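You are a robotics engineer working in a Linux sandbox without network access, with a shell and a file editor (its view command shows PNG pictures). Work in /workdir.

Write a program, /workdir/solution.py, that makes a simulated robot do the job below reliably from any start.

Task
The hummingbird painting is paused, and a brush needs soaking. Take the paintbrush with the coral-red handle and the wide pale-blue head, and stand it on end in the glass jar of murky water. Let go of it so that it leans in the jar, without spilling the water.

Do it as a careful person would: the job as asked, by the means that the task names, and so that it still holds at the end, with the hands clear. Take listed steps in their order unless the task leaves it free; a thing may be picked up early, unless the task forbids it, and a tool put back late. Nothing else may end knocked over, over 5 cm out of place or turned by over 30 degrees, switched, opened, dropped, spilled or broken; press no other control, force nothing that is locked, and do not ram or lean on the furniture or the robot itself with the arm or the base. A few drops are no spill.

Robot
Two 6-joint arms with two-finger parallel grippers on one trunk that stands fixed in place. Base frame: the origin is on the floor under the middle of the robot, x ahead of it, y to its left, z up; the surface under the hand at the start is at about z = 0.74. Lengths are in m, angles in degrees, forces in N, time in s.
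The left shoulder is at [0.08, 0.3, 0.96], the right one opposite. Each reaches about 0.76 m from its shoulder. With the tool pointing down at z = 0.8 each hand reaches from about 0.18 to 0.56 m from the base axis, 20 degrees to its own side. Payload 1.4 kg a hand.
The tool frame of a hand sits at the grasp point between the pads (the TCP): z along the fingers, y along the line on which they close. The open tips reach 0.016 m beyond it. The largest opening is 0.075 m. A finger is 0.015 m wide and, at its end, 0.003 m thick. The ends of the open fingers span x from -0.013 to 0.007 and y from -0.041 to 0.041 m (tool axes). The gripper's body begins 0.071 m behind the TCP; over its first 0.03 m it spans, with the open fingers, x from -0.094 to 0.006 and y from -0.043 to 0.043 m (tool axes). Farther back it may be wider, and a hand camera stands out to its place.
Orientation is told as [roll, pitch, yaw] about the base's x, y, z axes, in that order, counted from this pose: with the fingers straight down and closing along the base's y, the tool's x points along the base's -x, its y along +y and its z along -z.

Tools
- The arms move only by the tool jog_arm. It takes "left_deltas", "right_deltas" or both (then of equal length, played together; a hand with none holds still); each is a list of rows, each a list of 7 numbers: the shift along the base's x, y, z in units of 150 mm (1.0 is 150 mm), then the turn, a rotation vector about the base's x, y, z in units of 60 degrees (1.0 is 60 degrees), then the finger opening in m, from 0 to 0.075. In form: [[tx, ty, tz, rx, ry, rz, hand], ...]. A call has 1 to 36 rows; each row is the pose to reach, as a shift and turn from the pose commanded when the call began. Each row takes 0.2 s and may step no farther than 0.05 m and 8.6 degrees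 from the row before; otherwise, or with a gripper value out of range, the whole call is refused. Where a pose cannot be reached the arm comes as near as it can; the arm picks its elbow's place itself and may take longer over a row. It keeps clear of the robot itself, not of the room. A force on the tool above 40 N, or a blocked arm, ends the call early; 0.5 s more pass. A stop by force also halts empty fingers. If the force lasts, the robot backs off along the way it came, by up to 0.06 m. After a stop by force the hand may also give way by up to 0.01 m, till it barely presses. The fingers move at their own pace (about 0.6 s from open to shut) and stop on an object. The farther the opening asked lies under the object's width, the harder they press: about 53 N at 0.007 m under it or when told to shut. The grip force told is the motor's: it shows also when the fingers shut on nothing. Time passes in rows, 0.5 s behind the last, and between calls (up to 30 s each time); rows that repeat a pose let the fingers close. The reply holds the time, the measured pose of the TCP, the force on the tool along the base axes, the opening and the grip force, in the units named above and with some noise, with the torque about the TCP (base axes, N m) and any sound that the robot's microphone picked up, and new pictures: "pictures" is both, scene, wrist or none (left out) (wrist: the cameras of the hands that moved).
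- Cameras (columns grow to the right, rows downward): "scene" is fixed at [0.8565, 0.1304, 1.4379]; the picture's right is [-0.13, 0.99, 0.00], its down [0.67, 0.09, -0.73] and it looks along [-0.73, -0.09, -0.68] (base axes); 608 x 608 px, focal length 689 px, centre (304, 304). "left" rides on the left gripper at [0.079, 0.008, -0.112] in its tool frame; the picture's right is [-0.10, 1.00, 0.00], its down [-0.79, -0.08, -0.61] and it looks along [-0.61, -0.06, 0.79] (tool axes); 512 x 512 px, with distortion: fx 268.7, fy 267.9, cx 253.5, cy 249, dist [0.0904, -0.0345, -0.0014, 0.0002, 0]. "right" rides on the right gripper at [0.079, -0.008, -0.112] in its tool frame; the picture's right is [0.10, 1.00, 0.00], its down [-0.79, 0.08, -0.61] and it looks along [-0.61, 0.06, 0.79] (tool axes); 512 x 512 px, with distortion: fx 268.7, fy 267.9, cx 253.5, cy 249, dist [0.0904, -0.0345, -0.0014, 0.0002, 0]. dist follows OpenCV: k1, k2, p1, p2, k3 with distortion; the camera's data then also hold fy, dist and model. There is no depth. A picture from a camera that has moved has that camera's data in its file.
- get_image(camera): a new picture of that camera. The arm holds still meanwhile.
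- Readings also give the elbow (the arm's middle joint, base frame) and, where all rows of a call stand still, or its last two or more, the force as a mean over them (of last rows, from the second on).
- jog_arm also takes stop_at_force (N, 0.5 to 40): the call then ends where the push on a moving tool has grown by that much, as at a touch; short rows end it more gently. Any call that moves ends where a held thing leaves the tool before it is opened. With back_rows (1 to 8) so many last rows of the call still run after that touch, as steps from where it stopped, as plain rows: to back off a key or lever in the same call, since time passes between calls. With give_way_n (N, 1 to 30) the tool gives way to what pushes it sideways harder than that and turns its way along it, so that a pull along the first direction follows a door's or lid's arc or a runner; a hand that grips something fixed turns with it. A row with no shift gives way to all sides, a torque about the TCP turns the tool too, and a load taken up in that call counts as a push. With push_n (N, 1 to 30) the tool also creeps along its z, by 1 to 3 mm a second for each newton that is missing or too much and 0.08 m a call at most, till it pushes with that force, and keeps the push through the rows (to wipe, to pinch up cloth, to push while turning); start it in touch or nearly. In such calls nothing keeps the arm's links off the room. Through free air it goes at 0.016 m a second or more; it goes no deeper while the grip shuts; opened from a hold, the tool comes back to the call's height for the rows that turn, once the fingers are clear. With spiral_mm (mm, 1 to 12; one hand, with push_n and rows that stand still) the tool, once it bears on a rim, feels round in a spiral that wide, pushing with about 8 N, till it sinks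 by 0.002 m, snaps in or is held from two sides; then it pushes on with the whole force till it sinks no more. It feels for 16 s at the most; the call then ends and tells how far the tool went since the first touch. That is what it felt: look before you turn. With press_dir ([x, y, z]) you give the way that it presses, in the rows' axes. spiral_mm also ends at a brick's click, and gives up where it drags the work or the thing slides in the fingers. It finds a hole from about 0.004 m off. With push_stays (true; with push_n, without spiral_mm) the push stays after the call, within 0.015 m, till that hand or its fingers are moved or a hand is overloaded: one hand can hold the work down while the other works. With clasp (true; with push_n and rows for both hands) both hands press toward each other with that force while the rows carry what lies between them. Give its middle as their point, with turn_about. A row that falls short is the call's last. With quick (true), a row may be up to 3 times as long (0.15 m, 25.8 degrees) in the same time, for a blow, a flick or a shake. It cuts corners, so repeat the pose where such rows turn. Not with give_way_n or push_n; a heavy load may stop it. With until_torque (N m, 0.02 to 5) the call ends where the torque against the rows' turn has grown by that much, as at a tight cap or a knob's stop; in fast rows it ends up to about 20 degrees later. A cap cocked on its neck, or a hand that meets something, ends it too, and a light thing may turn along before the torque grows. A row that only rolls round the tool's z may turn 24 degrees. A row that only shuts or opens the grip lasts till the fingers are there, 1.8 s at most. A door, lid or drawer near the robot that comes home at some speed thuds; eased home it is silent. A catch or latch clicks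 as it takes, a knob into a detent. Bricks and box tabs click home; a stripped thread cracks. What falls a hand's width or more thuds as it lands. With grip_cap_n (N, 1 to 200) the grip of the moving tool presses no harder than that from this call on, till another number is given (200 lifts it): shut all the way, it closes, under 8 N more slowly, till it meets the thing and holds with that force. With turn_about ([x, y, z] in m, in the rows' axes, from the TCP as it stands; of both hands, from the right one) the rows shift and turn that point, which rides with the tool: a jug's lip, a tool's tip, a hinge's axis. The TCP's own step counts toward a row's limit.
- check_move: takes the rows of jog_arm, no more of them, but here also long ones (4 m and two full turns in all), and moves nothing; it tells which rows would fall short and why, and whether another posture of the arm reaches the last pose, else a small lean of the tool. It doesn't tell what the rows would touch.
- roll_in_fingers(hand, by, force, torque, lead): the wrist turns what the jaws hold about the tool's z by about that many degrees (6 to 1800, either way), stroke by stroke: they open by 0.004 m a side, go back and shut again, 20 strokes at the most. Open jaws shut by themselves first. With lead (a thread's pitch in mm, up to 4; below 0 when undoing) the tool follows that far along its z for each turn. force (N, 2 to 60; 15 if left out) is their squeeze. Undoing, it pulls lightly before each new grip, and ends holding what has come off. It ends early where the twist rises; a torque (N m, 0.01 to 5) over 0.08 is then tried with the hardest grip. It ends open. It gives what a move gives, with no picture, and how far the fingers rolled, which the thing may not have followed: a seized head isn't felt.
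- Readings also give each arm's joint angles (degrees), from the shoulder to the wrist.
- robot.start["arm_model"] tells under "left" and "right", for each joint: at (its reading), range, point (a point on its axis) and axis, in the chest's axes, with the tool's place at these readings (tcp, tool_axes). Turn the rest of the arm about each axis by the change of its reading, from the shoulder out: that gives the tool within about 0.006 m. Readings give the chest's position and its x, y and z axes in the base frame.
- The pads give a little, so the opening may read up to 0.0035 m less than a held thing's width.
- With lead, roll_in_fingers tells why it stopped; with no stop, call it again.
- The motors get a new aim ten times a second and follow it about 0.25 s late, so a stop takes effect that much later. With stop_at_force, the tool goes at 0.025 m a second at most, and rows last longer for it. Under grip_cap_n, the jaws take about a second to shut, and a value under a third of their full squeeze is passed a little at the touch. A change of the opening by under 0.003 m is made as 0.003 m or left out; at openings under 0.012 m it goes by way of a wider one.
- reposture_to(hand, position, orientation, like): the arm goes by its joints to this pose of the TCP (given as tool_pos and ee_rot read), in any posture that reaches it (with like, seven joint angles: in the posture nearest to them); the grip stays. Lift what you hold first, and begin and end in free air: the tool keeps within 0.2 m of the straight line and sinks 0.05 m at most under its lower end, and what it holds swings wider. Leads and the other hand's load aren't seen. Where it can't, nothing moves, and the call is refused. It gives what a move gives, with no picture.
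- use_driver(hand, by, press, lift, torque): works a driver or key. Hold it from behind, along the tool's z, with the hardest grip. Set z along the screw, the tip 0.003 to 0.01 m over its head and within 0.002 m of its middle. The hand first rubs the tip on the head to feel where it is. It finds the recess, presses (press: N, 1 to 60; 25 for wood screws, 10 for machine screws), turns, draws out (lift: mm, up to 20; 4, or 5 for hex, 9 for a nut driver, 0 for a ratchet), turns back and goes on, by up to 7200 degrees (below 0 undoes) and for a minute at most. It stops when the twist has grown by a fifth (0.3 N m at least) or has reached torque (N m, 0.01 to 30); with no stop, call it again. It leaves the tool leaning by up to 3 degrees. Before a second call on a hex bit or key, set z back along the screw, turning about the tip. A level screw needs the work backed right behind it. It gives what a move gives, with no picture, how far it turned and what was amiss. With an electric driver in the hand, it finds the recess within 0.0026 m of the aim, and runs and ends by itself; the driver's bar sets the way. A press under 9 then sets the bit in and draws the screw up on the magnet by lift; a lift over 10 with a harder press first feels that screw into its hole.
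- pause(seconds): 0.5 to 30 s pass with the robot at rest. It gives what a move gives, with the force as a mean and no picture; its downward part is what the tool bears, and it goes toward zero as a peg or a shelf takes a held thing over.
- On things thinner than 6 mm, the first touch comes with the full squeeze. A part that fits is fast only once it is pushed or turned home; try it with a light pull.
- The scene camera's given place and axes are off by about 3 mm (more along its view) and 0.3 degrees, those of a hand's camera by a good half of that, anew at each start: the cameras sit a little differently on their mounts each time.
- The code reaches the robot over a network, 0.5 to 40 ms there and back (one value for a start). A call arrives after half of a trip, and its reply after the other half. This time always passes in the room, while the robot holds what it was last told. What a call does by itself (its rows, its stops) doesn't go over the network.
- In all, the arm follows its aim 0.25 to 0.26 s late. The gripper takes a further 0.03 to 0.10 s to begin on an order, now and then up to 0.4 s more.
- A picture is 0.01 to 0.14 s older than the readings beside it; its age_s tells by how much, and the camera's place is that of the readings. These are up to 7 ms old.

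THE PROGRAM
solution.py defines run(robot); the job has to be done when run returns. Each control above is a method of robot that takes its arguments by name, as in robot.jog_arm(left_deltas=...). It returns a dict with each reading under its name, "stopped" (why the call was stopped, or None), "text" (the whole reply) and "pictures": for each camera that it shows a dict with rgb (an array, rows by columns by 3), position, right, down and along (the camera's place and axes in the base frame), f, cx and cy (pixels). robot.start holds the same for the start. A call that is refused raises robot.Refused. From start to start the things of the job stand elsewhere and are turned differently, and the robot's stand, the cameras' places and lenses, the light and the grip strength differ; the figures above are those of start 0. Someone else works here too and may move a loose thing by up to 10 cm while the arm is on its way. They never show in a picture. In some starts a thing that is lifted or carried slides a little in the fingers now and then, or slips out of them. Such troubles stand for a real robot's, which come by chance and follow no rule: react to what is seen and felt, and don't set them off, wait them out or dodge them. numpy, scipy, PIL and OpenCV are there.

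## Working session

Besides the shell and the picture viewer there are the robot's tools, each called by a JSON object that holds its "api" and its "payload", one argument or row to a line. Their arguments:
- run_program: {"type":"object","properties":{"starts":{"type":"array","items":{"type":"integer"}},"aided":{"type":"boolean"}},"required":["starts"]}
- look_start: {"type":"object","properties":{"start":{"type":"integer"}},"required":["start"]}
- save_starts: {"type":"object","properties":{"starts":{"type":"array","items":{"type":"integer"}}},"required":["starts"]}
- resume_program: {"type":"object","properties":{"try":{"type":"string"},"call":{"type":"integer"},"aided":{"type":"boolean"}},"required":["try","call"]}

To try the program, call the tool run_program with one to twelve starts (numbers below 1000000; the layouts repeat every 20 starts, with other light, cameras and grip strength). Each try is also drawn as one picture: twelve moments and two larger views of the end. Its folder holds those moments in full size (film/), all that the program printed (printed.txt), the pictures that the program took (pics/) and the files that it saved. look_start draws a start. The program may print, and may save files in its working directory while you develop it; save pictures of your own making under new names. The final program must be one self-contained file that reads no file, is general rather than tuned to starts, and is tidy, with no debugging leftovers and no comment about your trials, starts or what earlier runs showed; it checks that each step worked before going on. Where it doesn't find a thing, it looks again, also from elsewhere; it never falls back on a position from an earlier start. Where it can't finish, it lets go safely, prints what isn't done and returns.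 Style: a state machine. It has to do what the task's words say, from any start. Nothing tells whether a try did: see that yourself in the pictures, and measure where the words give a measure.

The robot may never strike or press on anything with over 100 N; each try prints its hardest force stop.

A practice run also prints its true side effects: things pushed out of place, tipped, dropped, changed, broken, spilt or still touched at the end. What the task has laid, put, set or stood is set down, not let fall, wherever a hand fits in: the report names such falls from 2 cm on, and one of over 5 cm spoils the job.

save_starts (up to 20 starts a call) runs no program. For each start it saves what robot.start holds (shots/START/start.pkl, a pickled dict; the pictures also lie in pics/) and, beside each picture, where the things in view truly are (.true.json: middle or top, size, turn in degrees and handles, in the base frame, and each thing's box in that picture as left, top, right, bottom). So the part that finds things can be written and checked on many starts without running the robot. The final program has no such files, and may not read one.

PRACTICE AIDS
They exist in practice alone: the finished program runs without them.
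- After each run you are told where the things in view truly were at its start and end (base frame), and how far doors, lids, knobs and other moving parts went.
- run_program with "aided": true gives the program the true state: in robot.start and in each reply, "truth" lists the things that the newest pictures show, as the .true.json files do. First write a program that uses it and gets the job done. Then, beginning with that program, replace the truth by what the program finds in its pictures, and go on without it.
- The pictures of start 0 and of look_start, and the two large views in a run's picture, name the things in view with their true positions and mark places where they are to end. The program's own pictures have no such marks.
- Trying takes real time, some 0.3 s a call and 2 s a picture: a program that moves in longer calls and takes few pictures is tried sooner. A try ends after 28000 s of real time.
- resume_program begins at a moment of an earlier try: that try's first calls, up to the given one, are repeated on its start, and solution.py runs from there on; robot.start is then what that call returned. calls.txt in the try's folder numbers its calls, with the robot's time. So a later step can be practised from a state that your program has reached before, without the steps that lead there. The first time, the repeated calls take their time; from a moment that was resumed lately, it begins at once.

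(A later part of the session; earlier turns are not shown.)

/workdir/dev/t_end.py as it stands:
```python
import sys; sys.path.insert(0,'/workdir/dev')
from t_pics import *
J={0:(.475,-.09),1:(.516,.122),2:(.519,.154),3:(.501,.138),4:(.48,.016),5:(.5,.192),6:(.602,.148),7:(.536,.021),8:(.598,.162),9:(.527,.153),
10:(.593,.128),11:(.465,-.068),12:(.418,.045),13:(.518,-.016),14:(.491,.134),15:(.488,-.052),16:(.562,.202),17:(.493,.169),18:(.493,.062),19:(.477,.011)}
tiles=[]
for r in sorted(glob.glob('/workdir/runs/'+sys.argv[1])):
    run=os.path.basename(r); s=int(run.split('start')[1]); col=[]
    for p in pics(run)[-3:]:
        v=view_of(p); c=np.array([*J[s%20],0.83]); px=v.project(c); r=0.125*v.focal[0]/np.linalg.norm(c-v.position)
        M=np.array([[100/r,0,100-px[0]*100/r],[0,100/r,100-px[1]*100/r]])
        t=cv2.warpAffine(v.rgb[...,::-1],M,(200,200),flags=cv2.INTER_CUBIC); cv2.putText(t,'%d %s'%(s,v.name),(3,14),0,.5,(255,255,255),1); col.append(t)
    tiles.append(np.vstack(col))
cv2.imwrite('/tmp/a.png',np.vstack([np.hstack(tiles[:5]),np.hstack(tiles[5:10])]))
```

{"api": "run_program", "payload": {
  "starts": [130,131,132,133,134,135,136,137,138,139],
  "aided": false
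}}

```text
start 130: the program ran to its end; ended at 92 s after 78 calls; force stops 0; side effects: none; picture: runs/017_start130/film.png
truly, at the start (base frame, m): wide paintbrush middle [0.383, -0.011, 0.744], turned -140.0 degrees; water jar middle [0.593, 0.128, 0.787], turned 68.0 degrees; pot lid middle [0.525, 0.23, 0.787], turned -90.0 degrees; bottle cap middle [0.515, -0.263, 0.857], turned -95.0 degrees; pot of red paint middle [0.525, 0.23, 0.765], turned -90.0 degrees; pot lid middle [0.522, 0.325, 0.787], turned -90.0 degrees; bottle cap middle [0.508, -0.33, 0.857], turned -100.0 degrees; pot of white paint middle [0.522, 0.325, 0.765], turned -90.0 degrees; bottle of green paint middle [0.515, -0.263, 0.801], turned -95.0 degrees; pot lid middle [0.615, 0.22, 0.787], turned -90.0 degrees; bottle of orange paint middle [0.508, -0.33, 0.801], turned -100.0 degrees; pot of purple paint middle [0.615, 0.22, 0.765], turned -90.0 degrees; bottle cap middle [0.505, -0.395, 0.857], turned -80.0 degrees
truly, at the end (base frame, m): wide paintbrush middle [0.61, 0.124, 0.82], turned 167.0 degrees; water jar middle [0.593, 0.128, 0.787], turned 68.0 degrees; bottle cap middle [0.505, -0.395, 0.857], turned -80.0 degrees; bottle cap middle [0.508, -0.33, 0.857], turned -100.0 degrees; bottle cap middle [0.562, -0.385, 0.857], turned -70.0 degrees; bottle of yellow paint middle [0.505, -0.395, 0.801], turned -80.0 degrees; bottle cap middle [0.515, -0.263, 0.857], turned -95.0 degrees; bottle of orange paint middle [0.508, -0.33, 0.801], turned -100.0 degrees; pot lid middle [0.522, 0.325, 0.787], turned -90.0 degrees; bottle of blue paint middle [0.562, -0.385, 0.801], turned -70.0 degrees; bottle of green paint middle [0.515, -0.263, 0.801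], turned -95.0 degrees; pot of white paint middle [0.522, 0.325, 0.765], turned -90.0 degrees; pot lid middle [0.525, 0.23, 0.787], turned -90.0 degrees; turntable plate middle [0.57, -0.58, 0.787], turned to -0.0 degrees (shut 0.0, open 360.0); pot of red paint middle [0.525, 0.23, 0.765], turned -90.0 degrees; painting turntable middle [0.57, -0.58, 0.76], turned 0.0 degrees
truly, parts that move: turntable plate turns from 0 (shut) to 360 (open) degrees: -0 at the start, -0 to -0 on the way, -0 at the end
Recovering: the brush did not stay where it was seen.
Done: the brush leans head down in the jar.

start 131: the program ran to its end; ended at 154 s after 104 calls; force stops 0; side effects: none; picture: runs/017_start131/film.png
truly, at the start (base frame, m): wide paintbrush middle [0.307, -0.05, 0.744], turned 14.0 degrees; water jar middle [0.465, -0.068, 0.787], turned 90.0 degrees; bottle cap middle [0.515, -0.263, 0.857], turned -95.0 degrees; bottle cap middle [0.505, -0.395, 0.857], turned -80.0 degrees; bottle of green paint middle [0.515, -0.263, 0.801], turned -95.0 degrees; bottle of orange paint middle [0.508, -0.33, 0.801], turned -100.0 degrees; pot lid middle [0.522, 0.325, 0.787], turned -90.0 degrees; pot lid middle [0.525, 0.23, 0.787], turned -90.0 degrees; bottle of yellow paint middle [0.505, -0.395, 0.801], turned -80.0 degrees; pot of white paint middle [0.522, 0.325, 0.765], turned -90.0 degrees; pot of red paint middle [0.525, 0.23, 0.765], turned -90.0 degrees; bottle of blue paint middle [0.562, -0.385, 0.801], turned -70.0 degrees; pot lid middle [0.615, 0.22, 0.787], turned -90.0 degrees; pot of purple paint middle [0.615, 0.22, 0.765], turned -90.0 degrees; sponge middle [0.64, 0.38, 0.756]
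truly, at the end (base frame, m): wide paintbrush middle [0.479, -0.078, 0.821], turned 135.0 degrees; water jar middle [0.465, -0.068, 0.787], turned 90.0 degrees; bottle cap middle [0.505, -0.395, 0.857], turned -80.0 degrees; bottle cap middle [0.508, -0.33, 0.857], turned -100.0 degrees; bottle cap middle [0.562, -0.385, 0.857], turned -70.0 degrees; bottle of yellow paint middle [0.505, -0.395, 0.801], turned -80.0 degrees; bottle cap middle [0.515, -0.263, 0.857], turned -95.0 degrees; bottle of orange paint middle [0.508, -0.33, 0.801], turned -100.0 degrees; bottle of blue paint middle [0.562, -0.385, 0.801], turned -70.0 degrees; bottle of green paint middle [0.515, -0.263, 0.801], turned -95.0 degrees; pot lid middle [0.525, 0.23, 0.787], turned -90.0 degrees; turntable plate middle [0.57, -0.58, 0.787], turned to -0.0 degrees (shut 0.0, open 360.0); pot of red paint middle [0.525, 0.23, 0.765], turned -90.0 degrees; painting turntable middle [0.57, -0.58, 0.76], turned 0.0 degrees; pot lid middle [0.615, 0.22, 0.787], turned -90.0 degrees; used-up paint tub middle [0.5, -0.705, 0.755], turned 20.0 degrees
truly, parts that move: turntable plate turns from 0 (shut) to 360 (open) degrees: -0 at the start, -0 to -0 on the way, -0 at the end
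Recovering: the brush did not stay where it was seen.
Done: the brush leans head down in the jar.

start 132: the program ran to its end; ended at 203 s after 167 calls; force stops 0; side effects: none; picture: runs/017_start132/film.png
truly, at the start (base frame, m): wide paintbrush middle [0.311, -0.217, 0.744], turned -27.0 degrees; water jar middle [0.418, 0.045, 0.787], turned 43.0 degrees; bottle cap middle [0.465, -0.263, 0.857], turned -95.0 degrees; bottle cap middle [0.458, -0.33, 0.857], turned -100.0 degrees; bottle cap middle [0.455, -0.395, 0.857], turned -80.0 degrees; bottle of green paint middle [0.465, -0.263, 0.801], turned -95.0 degrees; pot lid middle [0.472, 0.325, 0.787], turned -90.0 degrees; bottle of orange paint middle [0.458, -0.33, 0.801], turned -100.0 degrees; pot lid middle [0.475, 0.23, 0.787], turned -90.0 degrees; bottle cap middle [0.512, -0.385, 0.857], turned -70.0 degrees; bottle of yellow paint middle [0.455, -0.395, 0.801], turned -80.0 degrees; pot of white paint middle [0.472, 0.325, 0.765], turned -90.0 degrees; pot of red paint middle [0.475, 0.23, 0.765], turned -90.0 degrees; bottle of blue paint middle [0.512, -0.385, 0.801], turned -70.0 degrees; pot lid middle [0.565, 0.22, 0.787], turned -90.0 degrees; pot of purple paint middle [0.565, 0.22, 0.765], turned -90.0 degrees
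truly, at the end (base frame, m): wide paintbrush middle [0.431, 0.055, 0.82], turned -138.0 degrees; water jar middle [0.418, 0.045, 0.787], turned 43.0 degrees; bottle cap middle [0.455, -0.395, 0.857], turned -80.0 degrees; bottle cap middle [0.458, -0.33, 0.857], turned -100.0 degrees; bottle cap middle [0.512, -0.385, 0.857], turned -70.0 degrees; bottle of yellow paint middle [0.455, -0.395, 0.801], turned -80.0 degrees; bottle cap middle [0.465, -0.263, 0.857], turned -95.0 degrees; bottle of orange paint middle [0.458, -0.33, 0.801], turned -100.0 degrees; pot lid middle [0.472, 0.325, 0.787], turned -90.0 degrees; bottle of blue paint middle [0.512, -0.385, 0.801], turned -70.0 degrees; pot of white paint middle [0.472, 0.325, 0.765], turned -90.0 degrees; bottle of green paint middle [0.465, -0.263, 0.801], turned -95.0 degrees; pot lid middle [0.475, 0.23, 0.787], turned -90.0 degrees; turntable plate middle [0.52, -0.58, 0.787], turned to -0.0 degrees (shut 0.0, open 360.0); pot of red paint middle [0.475, 0.23, 0.765], turned -90.0 degrees; painting turntable middle [0.52, -0.58, 0.76], turned 0.0 degrees
truly, parts that move: turntable plate turns from 0 (shut) to 360 (open) degrees: -0 at the start, -0 to -0 on the way, -0 at the end
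Recovering: a pose was out of the right arm's reach.
Recovering: a move was stopped: stopped in row 1 (right hand): the held thing left the tool; the commanded pose is now the measured one.
Done: the brush leans head down in the jar.

start 133: the program ran to its end; ended at 88 s after 75 calls; force stops 0; side effects: none; picture: runs/017_start133/film.png
truly, at the start (base frame, m): wide paintbrush middle [0.41, -0.149, 0.744], turned 106.0 degrees; water jar middle [0.518, -0.016, 0.787], turned 157.0 degrees; bottle cap middle [0.565, -0.263, 0.857], turned -95.0 degrees; pot lid middle [0.572, 0.325, 0.787], turned -90.0 degrees; pot lid middle [0.575, 0.23, 0.787], turned -90.0 degrees; bottle of green paint middle [0.565, -0.263, 0.801], turned -95.0 degrees; pot of white paint middle [0.572, 0.325, 0.765], turned -90.0 degrees; pot of red paint middle [0.575, 0.23, 0.765], turned -90.0 degrees; bottle of yellow paint middle [0.555, -0.395, 0.801], turned -80.0 degrees; pot lid middle [0.665, 0.22, 0.787], turned -90.0 degrees
truly, at the end (base frame, m): wide paintbrush middle [0.533, -0.007, 0.82], turned -152.0 degrees; water jar middle [0.518, -0.016, 0.787], turned 157.0 degrees; bottle cap middle [0.555, -0.395, 0.857], turned -80.0 degrees; bottle cap middle [0.558, -0.33, 0.857], turned -100.0 degrees; bottle of yellow paint middle [0.555, -0.395, 0.801], turned -80.0 degrees; bottle cap middle [0.565, -0.263, 0.857], turned -95.0 degrees; bottle cap middle [0.612, -0.385, 0.857], turned -70.0 degrees; bottle of orange paint middle [0.558, -0.33, 0.801], turned -100.0 degrees; pot lid middle [0.572, 0.325, 0.787], turned -90.0 degrees; bottle of green paint middle [0.565, -0.263, 0.801], turned -95.0 degrees; bottle of blue paint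 middle [0.612, -0.385, 0.801], turned -70.0 degrees; pot of white paint middle [0.572, 0.325, 0.765], turned -90.0 degrees; pot lid middle [0.575, 0.23, 0.787], turned -90.0 degrees; pot of red paint middle [0.575, 0.23, 0.765], turned -90.0 degrees; turntable plate middle [0.62, -0.58, 0.787], turned to -0.0 degrees (shut 0.0, open 360.0)
truly, parts that move: turntable plate turns from 0 (shut) to 360 (open) degrees: -0 at the start, -0 to -0 on the way, -0 at the end
Done: the brush leans head down in the jar.

start 134: the program ran to its end; ended at 219 s after 179 calls; force stops 0; side effects: none; picture: runs/017_start134/film.png
truly, at the start (base frame, m): wide paintbrush middle [0.414, -0.131, 0.744], turned -158.0 degrees; water jar middle [0.491, 0.134, 0.787], turned -65.0 degrees; bottle cap middle [0.515, -0.213, 0.857], turned -95.0 degrees; bottle cap middle [0.508, -0.28, 0.857], turned -100.0 degrees; bottle of green paint middle [0.515, -0.213, 0.801], turned -95.0 degrees; bottle cap middle [0.505, -0.345, 0.857], turned -80.0 degrees; bottle of orange paint middle [0.508, -0.28, 0.801], turned -100.0 degrees; bottle cap middle [0.562, -0.335, 0.857], turned -70.0 degrees; pot lid middle [0.525, 0.28, 0.787], turned -90.0 degrees; bottle of yellow paint middle [0.505, -0.345, 0.801], turned -80.0 degrees; pot of red paint middle [0.525, 0.28, 0.765], turned -90.0 degrees; bottle of blue paint middle [0.562, -0.335, 0.801], turned -70.0 degrees
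truly, at the end (base frame, m): wide paintbrush middle [0.507, 0.129, 0.821], turned 154.0 degrees; water jar middle [0.491, 0.134, 0.787], turned -65.0 degrees; bottle cap middle [0.505, -0.345, 0.857], turned -80.0 degrees; bottle cap middle [0.508, -0.28, 0.857], turned -100.0 degrees; bottle of yellow paint middle [0.505, -0.345, 0.801], turned -80.0 degrees; bottle cap middle [0.562, -0.335, 0.857], turned -70.0 degrees; bottle cap middle [0.515, -0.213, 0.857], turned -95.0 degrees; bottle of orange paint middle [0.508, -0.28, 0.801], turned -100.0 degrees; pot lid middle [0.522, 0.375, 0.787], turned -90.0 degrees; bottle of blue paint middle [0.562, -0.335, 0.801], turned -70.0 degrees; pot of white paint middle [0.522, 0.375, 0.765], turned -90.0 degrees; pot lid middle [0.525, 0.28, 0.787], turned -90.0 degrees; bottle of green paint middle [0.515, -0.213, 0.801], turned -95.0 degrees; turntable plate middle [0.57, -0.53, 0.787], turned to -0.0 degrees (shut 0.0, open 360.0); pot of red paint middle [0.525, 0.28, 0.765], turned -90.0 degrees; painting turntable middle [0.57, -0.53, 0.76], turned 0.0 degrees
truly, parts that move: turntable plate turns from 0 (shut) to 360 (open) degrees: -0 at the start, -0 to -0 on the way, -0 at the end
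Recovering: the brush did not stay where it was seen.
Done: the brush leans head down in the jar.

start 135: the program ran to its end; ended at 135 s after 118 calls; force stops 0; side effects: none; picture: runs/017_start135/film.png
truly, at the start (base frame, m): wide paintbrush middle [0.321, -0.14, 0.744], turned 85.0 degrees; water jar middle [0.488, -0.052, 0.787], turned -80.0 degrees; bottle cap middle [0.515, -0.263, 0.857], turned -95.0 degrees; bottle cap middle [0.508, -0.33, 0.857], turned -100.0 degrees; bottle of green paint middle [0.515, -0.263, 0.801], turned -95.0 degrees; bottle of orange paint middle [0.508, -0.33, 0.801], turned -100.0 degrees; pot lid middle [0.522, 0.325, 0.787], turned -90.0 degrees; bottle of yellow paint middle [0.505, -0.395, 0.801], turned -80.0 degrees; pot lid middle [0.525, 0.23, 0.787], turned -90.0 degrees; pot of white paint middle [0.522, 0.325, 0.765], turned -90.0 degrees; pot of red paint middle [0.525, 0.23, 0.765], turned -90.0 degrees; bottle of blue paint middle [0.562, -0.385, 0.801], turned -70.0 degrees; pot lid middle [0.615, 0.22, 0.787], turned -90.0 degrees; pot of purple paint middle [0.615, 0.22, 0.765], turned -90.0 degrees; sponge middle [0.64, 0.38, 0.756]
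truly, at the end (base frame, m): wide paintbrush middle [0.504, -0.045, 0.82], turned -155.0 degrees; water jar middle [0.488, -0.052, 0.787], turned -80.0 degrees; bottle cap middle [0.505, -0.395, 0.857], turned -80.0 degrees; bottle cap middle [0.508, -0.33, 0.857], turned -100.0 degrees; bottle cap middle [0.562, -0.385, 0.857], turned -70.0 degrees; bottle of yellow paint middle [0.505, -0.395, 0.801], turned -80.0 degrees; bottle cap middle [0.515, -0.263, 0.857], turned -95.0 degrees; bottle of orange paint middle [0.508, -0.33, 0.801], turned -100.0 degrees; pot lid middle [0.522, 0.325, 0.787], turned -90.0 degrees; bottle of blue paint middle [0.562, -0.385, 0.801], turned -70.0 degrees; bottle of green paint middle [0.515, -0.263, 0.801], turned -95.0 degrees; pot of white paint middle [0.522, 0.325, 0.765], turned -90.0 degrees; pot lid middle [0.525, 0.23, 0.787], turned -90.0 degrees; turntable plate middle [0.57, -0.58, 0.787], turned to -0.0 degrees (shut 0.0, open 360.0); pot of red paint middle [0.525, 0.23, 0.765], turned -90.0 degrees; painting turntable middle [0.57, -0.58, 0.76], turned 0.0 degrees
truly, parts that move: turntable plate turns from 0 (shut) to 360 (open) degrees: -0 at the start, -0 to -0 on the way, -0 at the end
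Done: the brush leans head down in the jar.

start 136: the program ran to its end; ended at 138 s after 109 calls; force stops 0; side effects: none; picture: runs/017_start136/film.png
truly, at the start (base frame, m): wide paintbrush middle [0.448, -0.129, 0.744], turned -82.0 degrees; water jar middle [0.562, 0.202, 0.787], turned -68.0 degrees; bottle cap middle [0.565, -0.163, 0.857], turned -95.0 degrees; bottle cap middle [0.558, -0.23, 0.857], turned -100.0 degrees; bottle cap middle [0.555, -0.295, 0.857], turned -80.0 degrees; bottle of green paint middle [0.565, -0.163, 0.801], turned -95.0 degrees; bottle of orange paint middle [0.558, -0.23, 0.801], turned -100.0 degrees; bottle of yellow paint middle [0.555, -0.295, 0.801], turned -80.0 degrees
truly, at the end (base frame, m): wide paintbrush middle [0.578, 0.197, 0.82], turned 166.0 degrees; water jar middle [0.562, 0.202, 0.787], turned -68.0 degrees; bottle cap middle [0.555, -0.295, 0.857], turned -80.0 degrees; bottle cap middle [0.558, -0.23, 0.857], turned -100.0 degrees; bottle of yellow paint middle [0.555, -0.295, 0.801], turned -80.0 degrees; pot lid middle [0.575, 0.33, 0.787], turned -90.0 degrees; bottle of orange paint middle [0.558, -0.23, 0.801], turned -100.0 degrees; pot of red paint middle [0.575, 0.33, 0.765], turned -90.0 degrees; bottle cap middle [0.565, -0.163, 0.857], turned -95.0 degrees; turntable plate middle [0.62, -0.48, 0.787], turned to -0.0 degrees (shut 0.0, open 360.0); bottle of blue paint middle [0.612, -0.285, 0.801], turned -70.0 degrees; painting turntable middle [0.62, -0.48, 0.76], turned 0.0 degrees; bottle of green paint middle [0.565, -0.163, 0.801], turned -95.0 degrees
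truly, parts that move: turntable plate turns from 0 (shut) to 360 (open) degrees: -0 at the start, -0 to -0 on the way, -0 at the end
Done: the brush leans head down in the jar.

start 137: the program ran to its end; ended at 234 s after 192 calls; force stops 0; side effects: none; picture: runs/017_start137/film.png
truly, at the start (base frame, m): wide paintbrush middle [0.345, 0.008, 0.744], turned -63.0 degrees; water jar middle [0.493, 0.169, 0.787], turned -134.0 degrees; bottle cap middle [0.505, -0.295, 0.857], turned -80.0 degrees; bottle cap middle [0.508, -0.23, 0.857], turned -100.0 degrees; bottle of yellow paint middle [0.505, -0.295, 0.801], turned -80.0 degrees; bottle of orange paint middle [0.508, -0.23, 0.801], turned -100.0 degrees; bottle cap middle [0.562, -0.285, 0.857], turned -70.0 degrees; bottle cap middle [0.515, -0.163, 0.857], turned -95.0 degrees; bottle of blue paint middle [0.562, -0.285, 0.801], turned -70.0 degrees; bottle of green paint middle [0.515, -0.163, 0.801], turned -95.0 degrees; turntable plate middle [0.57, -0.48, 0.787], turned to -0.0 degrees (shut 0.0, open 360.0); painting turntable middle [0.57, -0.48, 0.76], turned 0.0 degrees; pot lid middle [0.525, 0.33, 0.787], turned -90.0 degrees; pot of red paint middle [0.525, 0.33, 0.765], turned -90.0 degrees; spare tub lid middle [0.77, -0.32, 0.745], turned 0.0 degrees; plastic cup middle [0.715, -0.061, 0.772], turned -37.0 degrees
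truly, at the end (base frame, m): wide paintbrush middle [0.508, 0.161, 0.821], turned 163.0 degrees; water jar middle [0.493, 0.169, 0.787], turned -133.0 degrees; bottle cap middle [0.505, -0.295, 0.857], turned -80.0 degrees; bottle cap middle [0.508, -0.23, 0.857], turned -100.0 degrees; pot lid middle [0.522, 0.425, 0.787], turned -90.0 degrees; bottle of yellow paint middle [0.505, -0.295, 0.801], turned -80.0 degrees; bottle cap middle [0.562, -0.285, 0.857], turned -70.0 degrees; pot lid middle [0.525, 0.33, 0.787], turned -90.0 degrees; pot of white paint middle [0.522, 0.425, 0.765], turned -90.0 degrees; pot of red paint middle [0.525, 0.33, 0.765], turned -90.0 degrees; bottle of orange paint middle [0.508, -0.23, 0.801], turned -100.0 degrees; turntable plate middle [0.57, -0.48, 0.787], turned to -0.0 degrees (shut 0.0, open 360.0); bottle cap middle [0.515, -0.163, 0.857], turned -95.0 degrees; bottle of blue paint middle [0.562, -0.285, 0.801], turned -70.0 degrees; painting turntable middle [0.57, -0.48, 0.76], turned 0.0 degrees; pot lid middle [0.615, 0.32, 0.787], turned -90.0 degrees
truly, parts that move: turntable plate turns from 0 (shut) to 360 (open) degrees: -0 at the start, -0 to -0 on the way, -0 at the end
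Recovering: a move was stopped: stopped in row 9 (left hand): the held thing left the tool; the commanded pose is now the measured one.
Done: the brush leans head down in the jar.

start 138: the program ran to its end; ended at 106 s after 84 calls; force stops 0; side effects: none; picture: runs/017_start138/film.png
truly, at the start (base frame, m): wide paintbrush middle [0.338, -0.115, 0.744], turned -156.0 degrees; water jar middle [0.493, 0.062, 0.787], turned 53.0 degrees; bottle cap middle [0.515, -0.263, 0.857], turned -95.0 degrees; bottle cap middle [0.508, -0.33, 0.857], turned -100.0 degrees; bottle of green paint middle [0.515, -0.263, 0.801], turned -95.0 degrees; bottle cap middle [0.505, -0.395, 0.857], turned -80.0 degrees; bottle of orange paint middle [0.508, -0.33, 0.801], turned -100.0 degrees; bottle cap middle [0.562, -0.385, 0.857], turned -70.0 degrees; pot lid middle [0.525, 0.23, 0.787], turned -90.0 degrees; bottle of yellow paint middle [0.505, -0.395, 0.801], turned -80.0 degrees; pot of red paint middle [0.525, 0.23, 0.765], turned -90.0 degrees; bottle of blue paint middle [0.562, -0.385, 0.801], turned -70.0 degrees; pot lid middle [0.522, 0.325, 0.787], turned -90.0 degrees; pot of white paint middle [0.522, 0.325, 0.765], turned -90.0 degrees
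truly, at the end (base frame, m): wide paintbrush middle [0.502, 0.078, 0.821], turned -139.0 degrees; water jar middle [0.493, 0.062, 0.787], turned 54.0 degrees; bottle cap middle [0.505, -0.395, 0.857], turned -80.0 degrees; bottle cap middle [0.508, -0.33, 0.857], turned -100.0 degrees; bottle of yellow paint middle [0.505, -0.395, 0.801], turned -80.0 degrees; bottle cap middle [0.562, -0.385, 0.857], turned -70.0 degrees; bottle cap middle [0.515, -0.263, 0.857], turned -95.0 degrees; bottle of orange paint middle [0.508, -0.33, 0.801], turned -100.0 degrees; pot lid middle [0.522, 0.325, 0.787], turned -90.0 degrees; bottle of blue paint middle [0.562, -0.385, 0.801], turned -70.0 degrees; bottle of green paint middle [0.515, -0.263, 0.801], turned -95.0 degrees; pot of white paint middle [0.522, 0.325, 0.765], turned -90.0 degrees; pot lid middle [0.525, 0.23, 0.787], turned -90.0 degrees; turntable plate middle [0.57, -0.58, 0.787], turned to -0.0 degrees (shut 0.0, open 360.0); pot of red paint middle [0.525, 0.23, 0.765], turned -90.0 degrees; painting turntable middle [0.57, -0.58, 0.76], turned 0.0 degrees
truly, parts that move: turntable plate turns from 0 (shut) to 360 (open) degrees: -0 at the start, -0 to -0 on the way, -0 at the end
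Recovering: the brush did not stay where it was seen.
Done: the brush leans head down in the jar.

start 139: the program ran to its end; ended at 122 s after 85 calls; force stops 0; side effects: none; picture: runs/017_start139/film.png
truly, at the start (base frame, m): wide paintbrush middle [0.343, -0.05, 0.744], turned 70.0 degrees; water jar middle [0.477, 0.011, 0.787], turned -43.0 degrees; bottle cap middle [0.515, -0.213, 0.857], turned -95.0 degrees; bottle cap middle [0.508, -0.28, 0.857], turned -100.0 degrees; bottle cap middle [0.505, -0.345, 0.857], turned -80.0 degrees; bottle of green paint middle [0.515, -0.213, 0.801], turned -95.0 degrees; bottle of orange paint middle [0.508, -0.28, 0.801], turned -100.0 degrees; bottle cap middle [0.562, -0.335, 0.857], turned -70.0 degrees; bottle of yellow paint middle [0.505, -0.345, 0.801], turned -80.0 degrees; bottle of blue paint middle [0.562, -0.335, 0.801], turned -70.0 degrees; pot lid middle [0.525, 0.28, 0.787], turned -90.0 degrees; pot of red paint middle [0.525, 0.28, 0.765], turned -90.0 degrees
truly, at the end (base frame, m): wide paintbrush middle [0.49, -0.001, 0.82], turned 139.0 degrees; water jar middle [0.477, 0.011, 0.787], turned -43.0 degrees; bottle cap middle [0.505, -0.345, 0.857], turned -80.0 degrees; bottle cap middle [0.508, -0.28, 0.857], turned -100.0 degrees; bottle of yellow paint middle [0.505, -0.345, 0.801], turned -80.0 degrees; bottle cap middle [0.562, -0.335, 0.857], turned -70.0 degrees; bottle cap middle [0.515, -0.213, 0.857], turned -95.0 degrees; bottle of orange paint middle [0.508, -0.28, 0.801], turned -100.0 degrees; bottle of blue paint middle [0.562, -0.335, 0.801], turned -70.0 degrees; bottle of green paint middle [0.515, -0.213, 0.801], turned -95.0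 degrees; turntable plate middle [0.57, -0.53, 0.787], turned to -0.0 degrees (shut 0.0, open 360.0); painting turntable middle [0.57, -0.53, 0.76], turned 0.0 degrees; used-up paint tub middle [0.5, -0.655, 0.755], turned 20.0 degrees; pot lid middle [0.615, 0.27, 0.787], turned -90.0 degrees; pot of purple paint middle [0.615, 0.27, 0.765], turned -90.0 degrees; painting rag middle [0.596, 0.595, 0.742], its own corners [[0.509, 0.485, 0.741], [0.596, 0.608, 0.744], [0.686, 0.684, 0.742], [0.504, 0.674, 0.742]], 80% lying open
truly, parts that move: turntable plate turns from 0 (shut) to 360 (open) degrees: -0 at the start, -0 to -0 on the way, -0 at the end
Done: the brush leans head down in the jar.
```

```bash
cd /workdir; python3 dev/t_end.py '017_*'; python3 dev/t_story.py 017_start130 017_start131 017_start132 017_start134 017_start137 017_start138
```

```text
017_start130: [0s 0.38,-0.01,-139] 4 L 1 L 1 L 2 [22s 0.29,-0.02,-137] 1 L 1 L 1 L 1 L 11 L 2 S 4 [58s 0.34,0.08,10] 3 [61s 0.37,0.09,11] 1 [63s 0.40,0.10,13] 2 [65s 0.71,0.27,-134] 1 [67s -] 4 [72s -]
017_start131: [0s 0.31,-0.05,13] 2 [9s 0.31,-0.05,13] 3 R 1 R 1 R 1 R 2 [29s 0.33,0.03,12] 3 [43s 0.33,0.03,12] 4 [62s 0.33,0.03,12] 4 [76s 0.33,0.03,12] 4 L 1 L 1 L 1 L 13 L 2 S 4 [124s -] 1 [125s -] 2 [128s -] 1 [130s 0.58,0.02,-154] 5 [135s -]
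017_start132: [0s 0.31,-0.22,-26] 2 [9s 0.31,-0.22,-26] 3 R 1 R 1 R 1 R 11 R 18 [56s 0.36,-0.09,-48] 2 R 1 R 1 R 1 R 13 R 2 S 4 [97s 0.40,-0.01,46] 18 [134s 0.41,-0.14,-47] 1 R 1 R 1 R 1 R 14 R 2 S 4 [171s 0.31,-0.11,59] 2 [173s -] 1 [175s -] 2 [177s -] 1 [178s -] 3 [183s -]
017_start134: [0s 0.41,-0.13,-157] 4 R 1 R 1 R 1 R 17 R 11 [46s 0.37,-0.04,-134] 5 L 1 L 1 L 1 L 2 [76s 0.44,-0.08,-138] 5 R 1 R 1 R 1 R 20 R 15 [134s 0.37,-0.07,-118] 5 L 1 L 1 L 1 L 11 L 2 S 5 [189s 0.33,0.39,-59] 2 [191s 0.34,0.39,-63] 2 [193s 0.37,0.35,-63] 2 [195s 0.41,0.29,-68] 1 [197s 0.43,0.26,-73] 4 [202s -]
017_start137: [0s 0.34,0.00,-62] 2 [9s 0.34,0.00,-62] 4 R 1 R 1 R 1 R 9 R 16 [55s 0.35,-0.01,-122] 3 [69s 0.35,-0.01,-122] 3 L 1 L 1 L 1 L 11 L 2 S 2 [102s 0.42,0.05,-117] 3 [117s 0.42,0.05,-117] 4 L 1 L 1 L 1 L 10 L 16 [162s 0.39,0.02,-115] 2 L 1 L 1 L 1 L 11 L 2 S 5 [204s -] 2 [206s -] 2 [208s -] 1 [210s -] 1 [211s 0.60,0.31,-126] 3 [215s -]
017_start138: [0s 0.34,-0.11,-156] 2 [7s 0.34,-0.11,-156] 3 R 1 R 1 R 2 [25s 0.35,-0.18,-155] 3 [39s 0.35,-0.18,-155] 3 R 1 R 1 R 1 R 1 R 9 R 2 S 4 [78s 0.32,0.09,-14] 2 [80s -] 1 [82s -] 1 [83s 0.60,-0.01,150] 4 [88s -]
```

View /tmp/a.png

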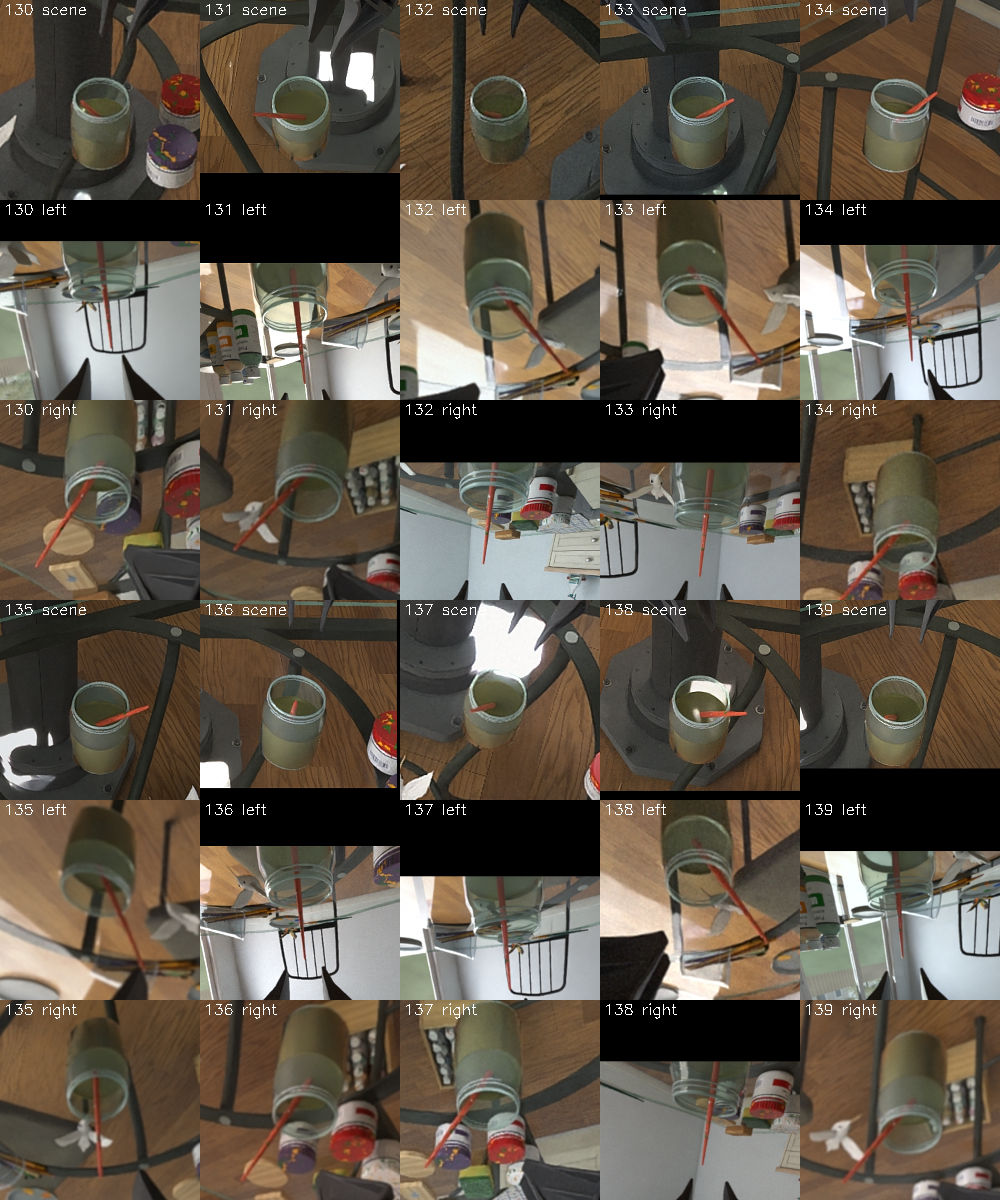

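View /workdir/runs/017_start137/film.png

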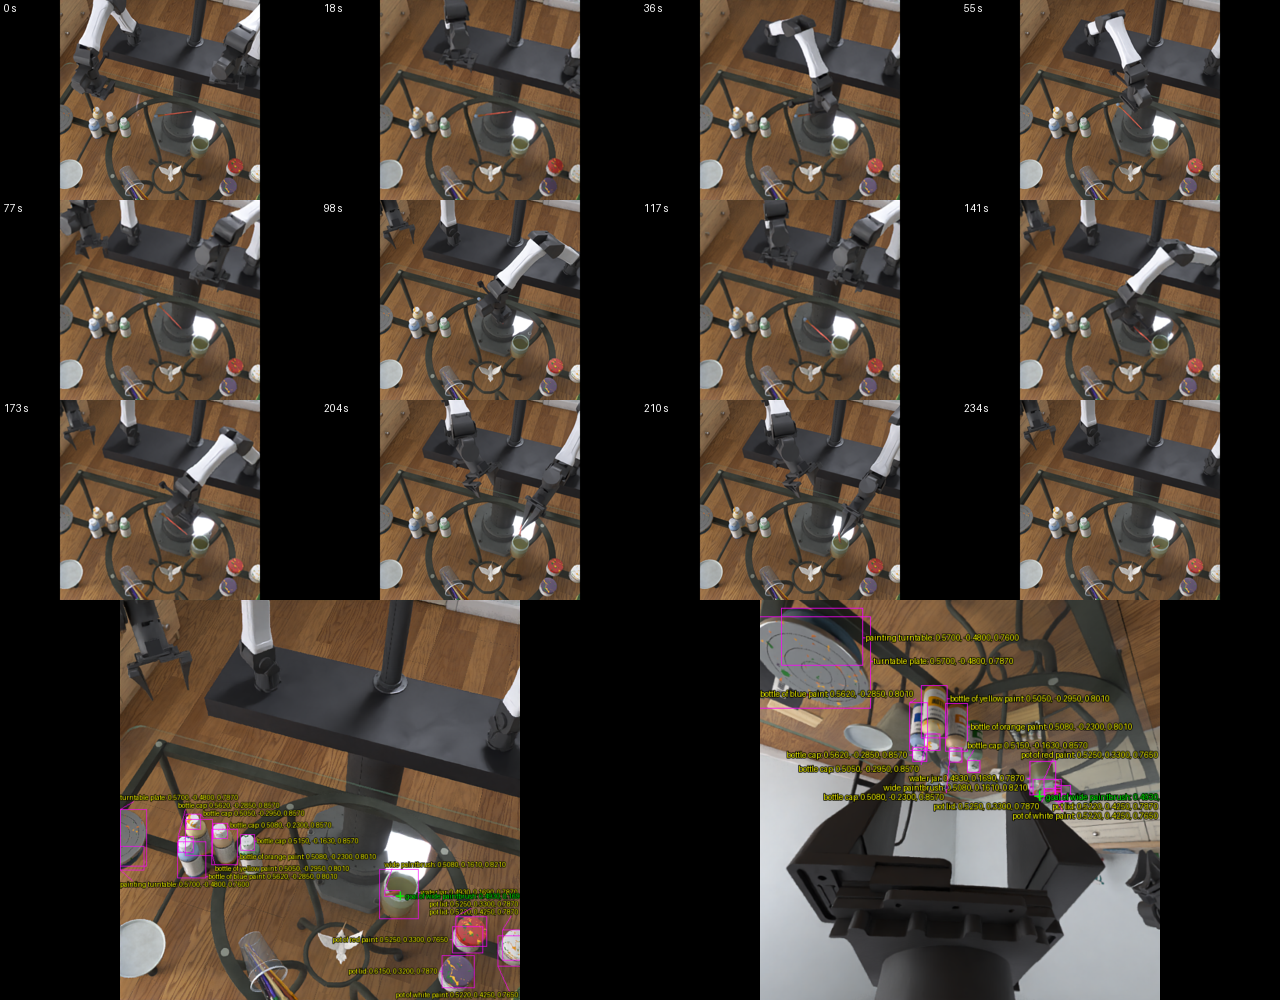

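```bash
cd /workdir && cmp solution.py runs/017_start139/solution.py && cmp solution.py runs/016_start120/solution.py && echo "identical to the file tried"; grep -nE "open\(|pickle|truth|DEBUG|TODO|imread|imwrite|sleep" solution.py; grep -n "print(" solution.py; grep -nE "#.*(start [0-9]|trial|run [0-9])" solution.py; cat runs/01[67]_*/printed.txt | cut -c1-60 | sort | uniq -c
```

```text
identical to the file tried
922:                print(f"Recovering: {trouble}.")
1065:        print("Done: the brush leans head down in the jar.")
1089:        print(f"Not done: the brush is not seen standing in the jar; {self.problem}.")
     20 Done: the brush leans head down in the jar.
      1 Recovering: a move was stopped: stopped in row 1 (right hand
      1 Recovering: a move was stopped: stopped in row 9 (left hand)
      1 Recovering: a pose was out of the right arm's reach.
      8 Recovering: the brush did not stay where it was seen.
```

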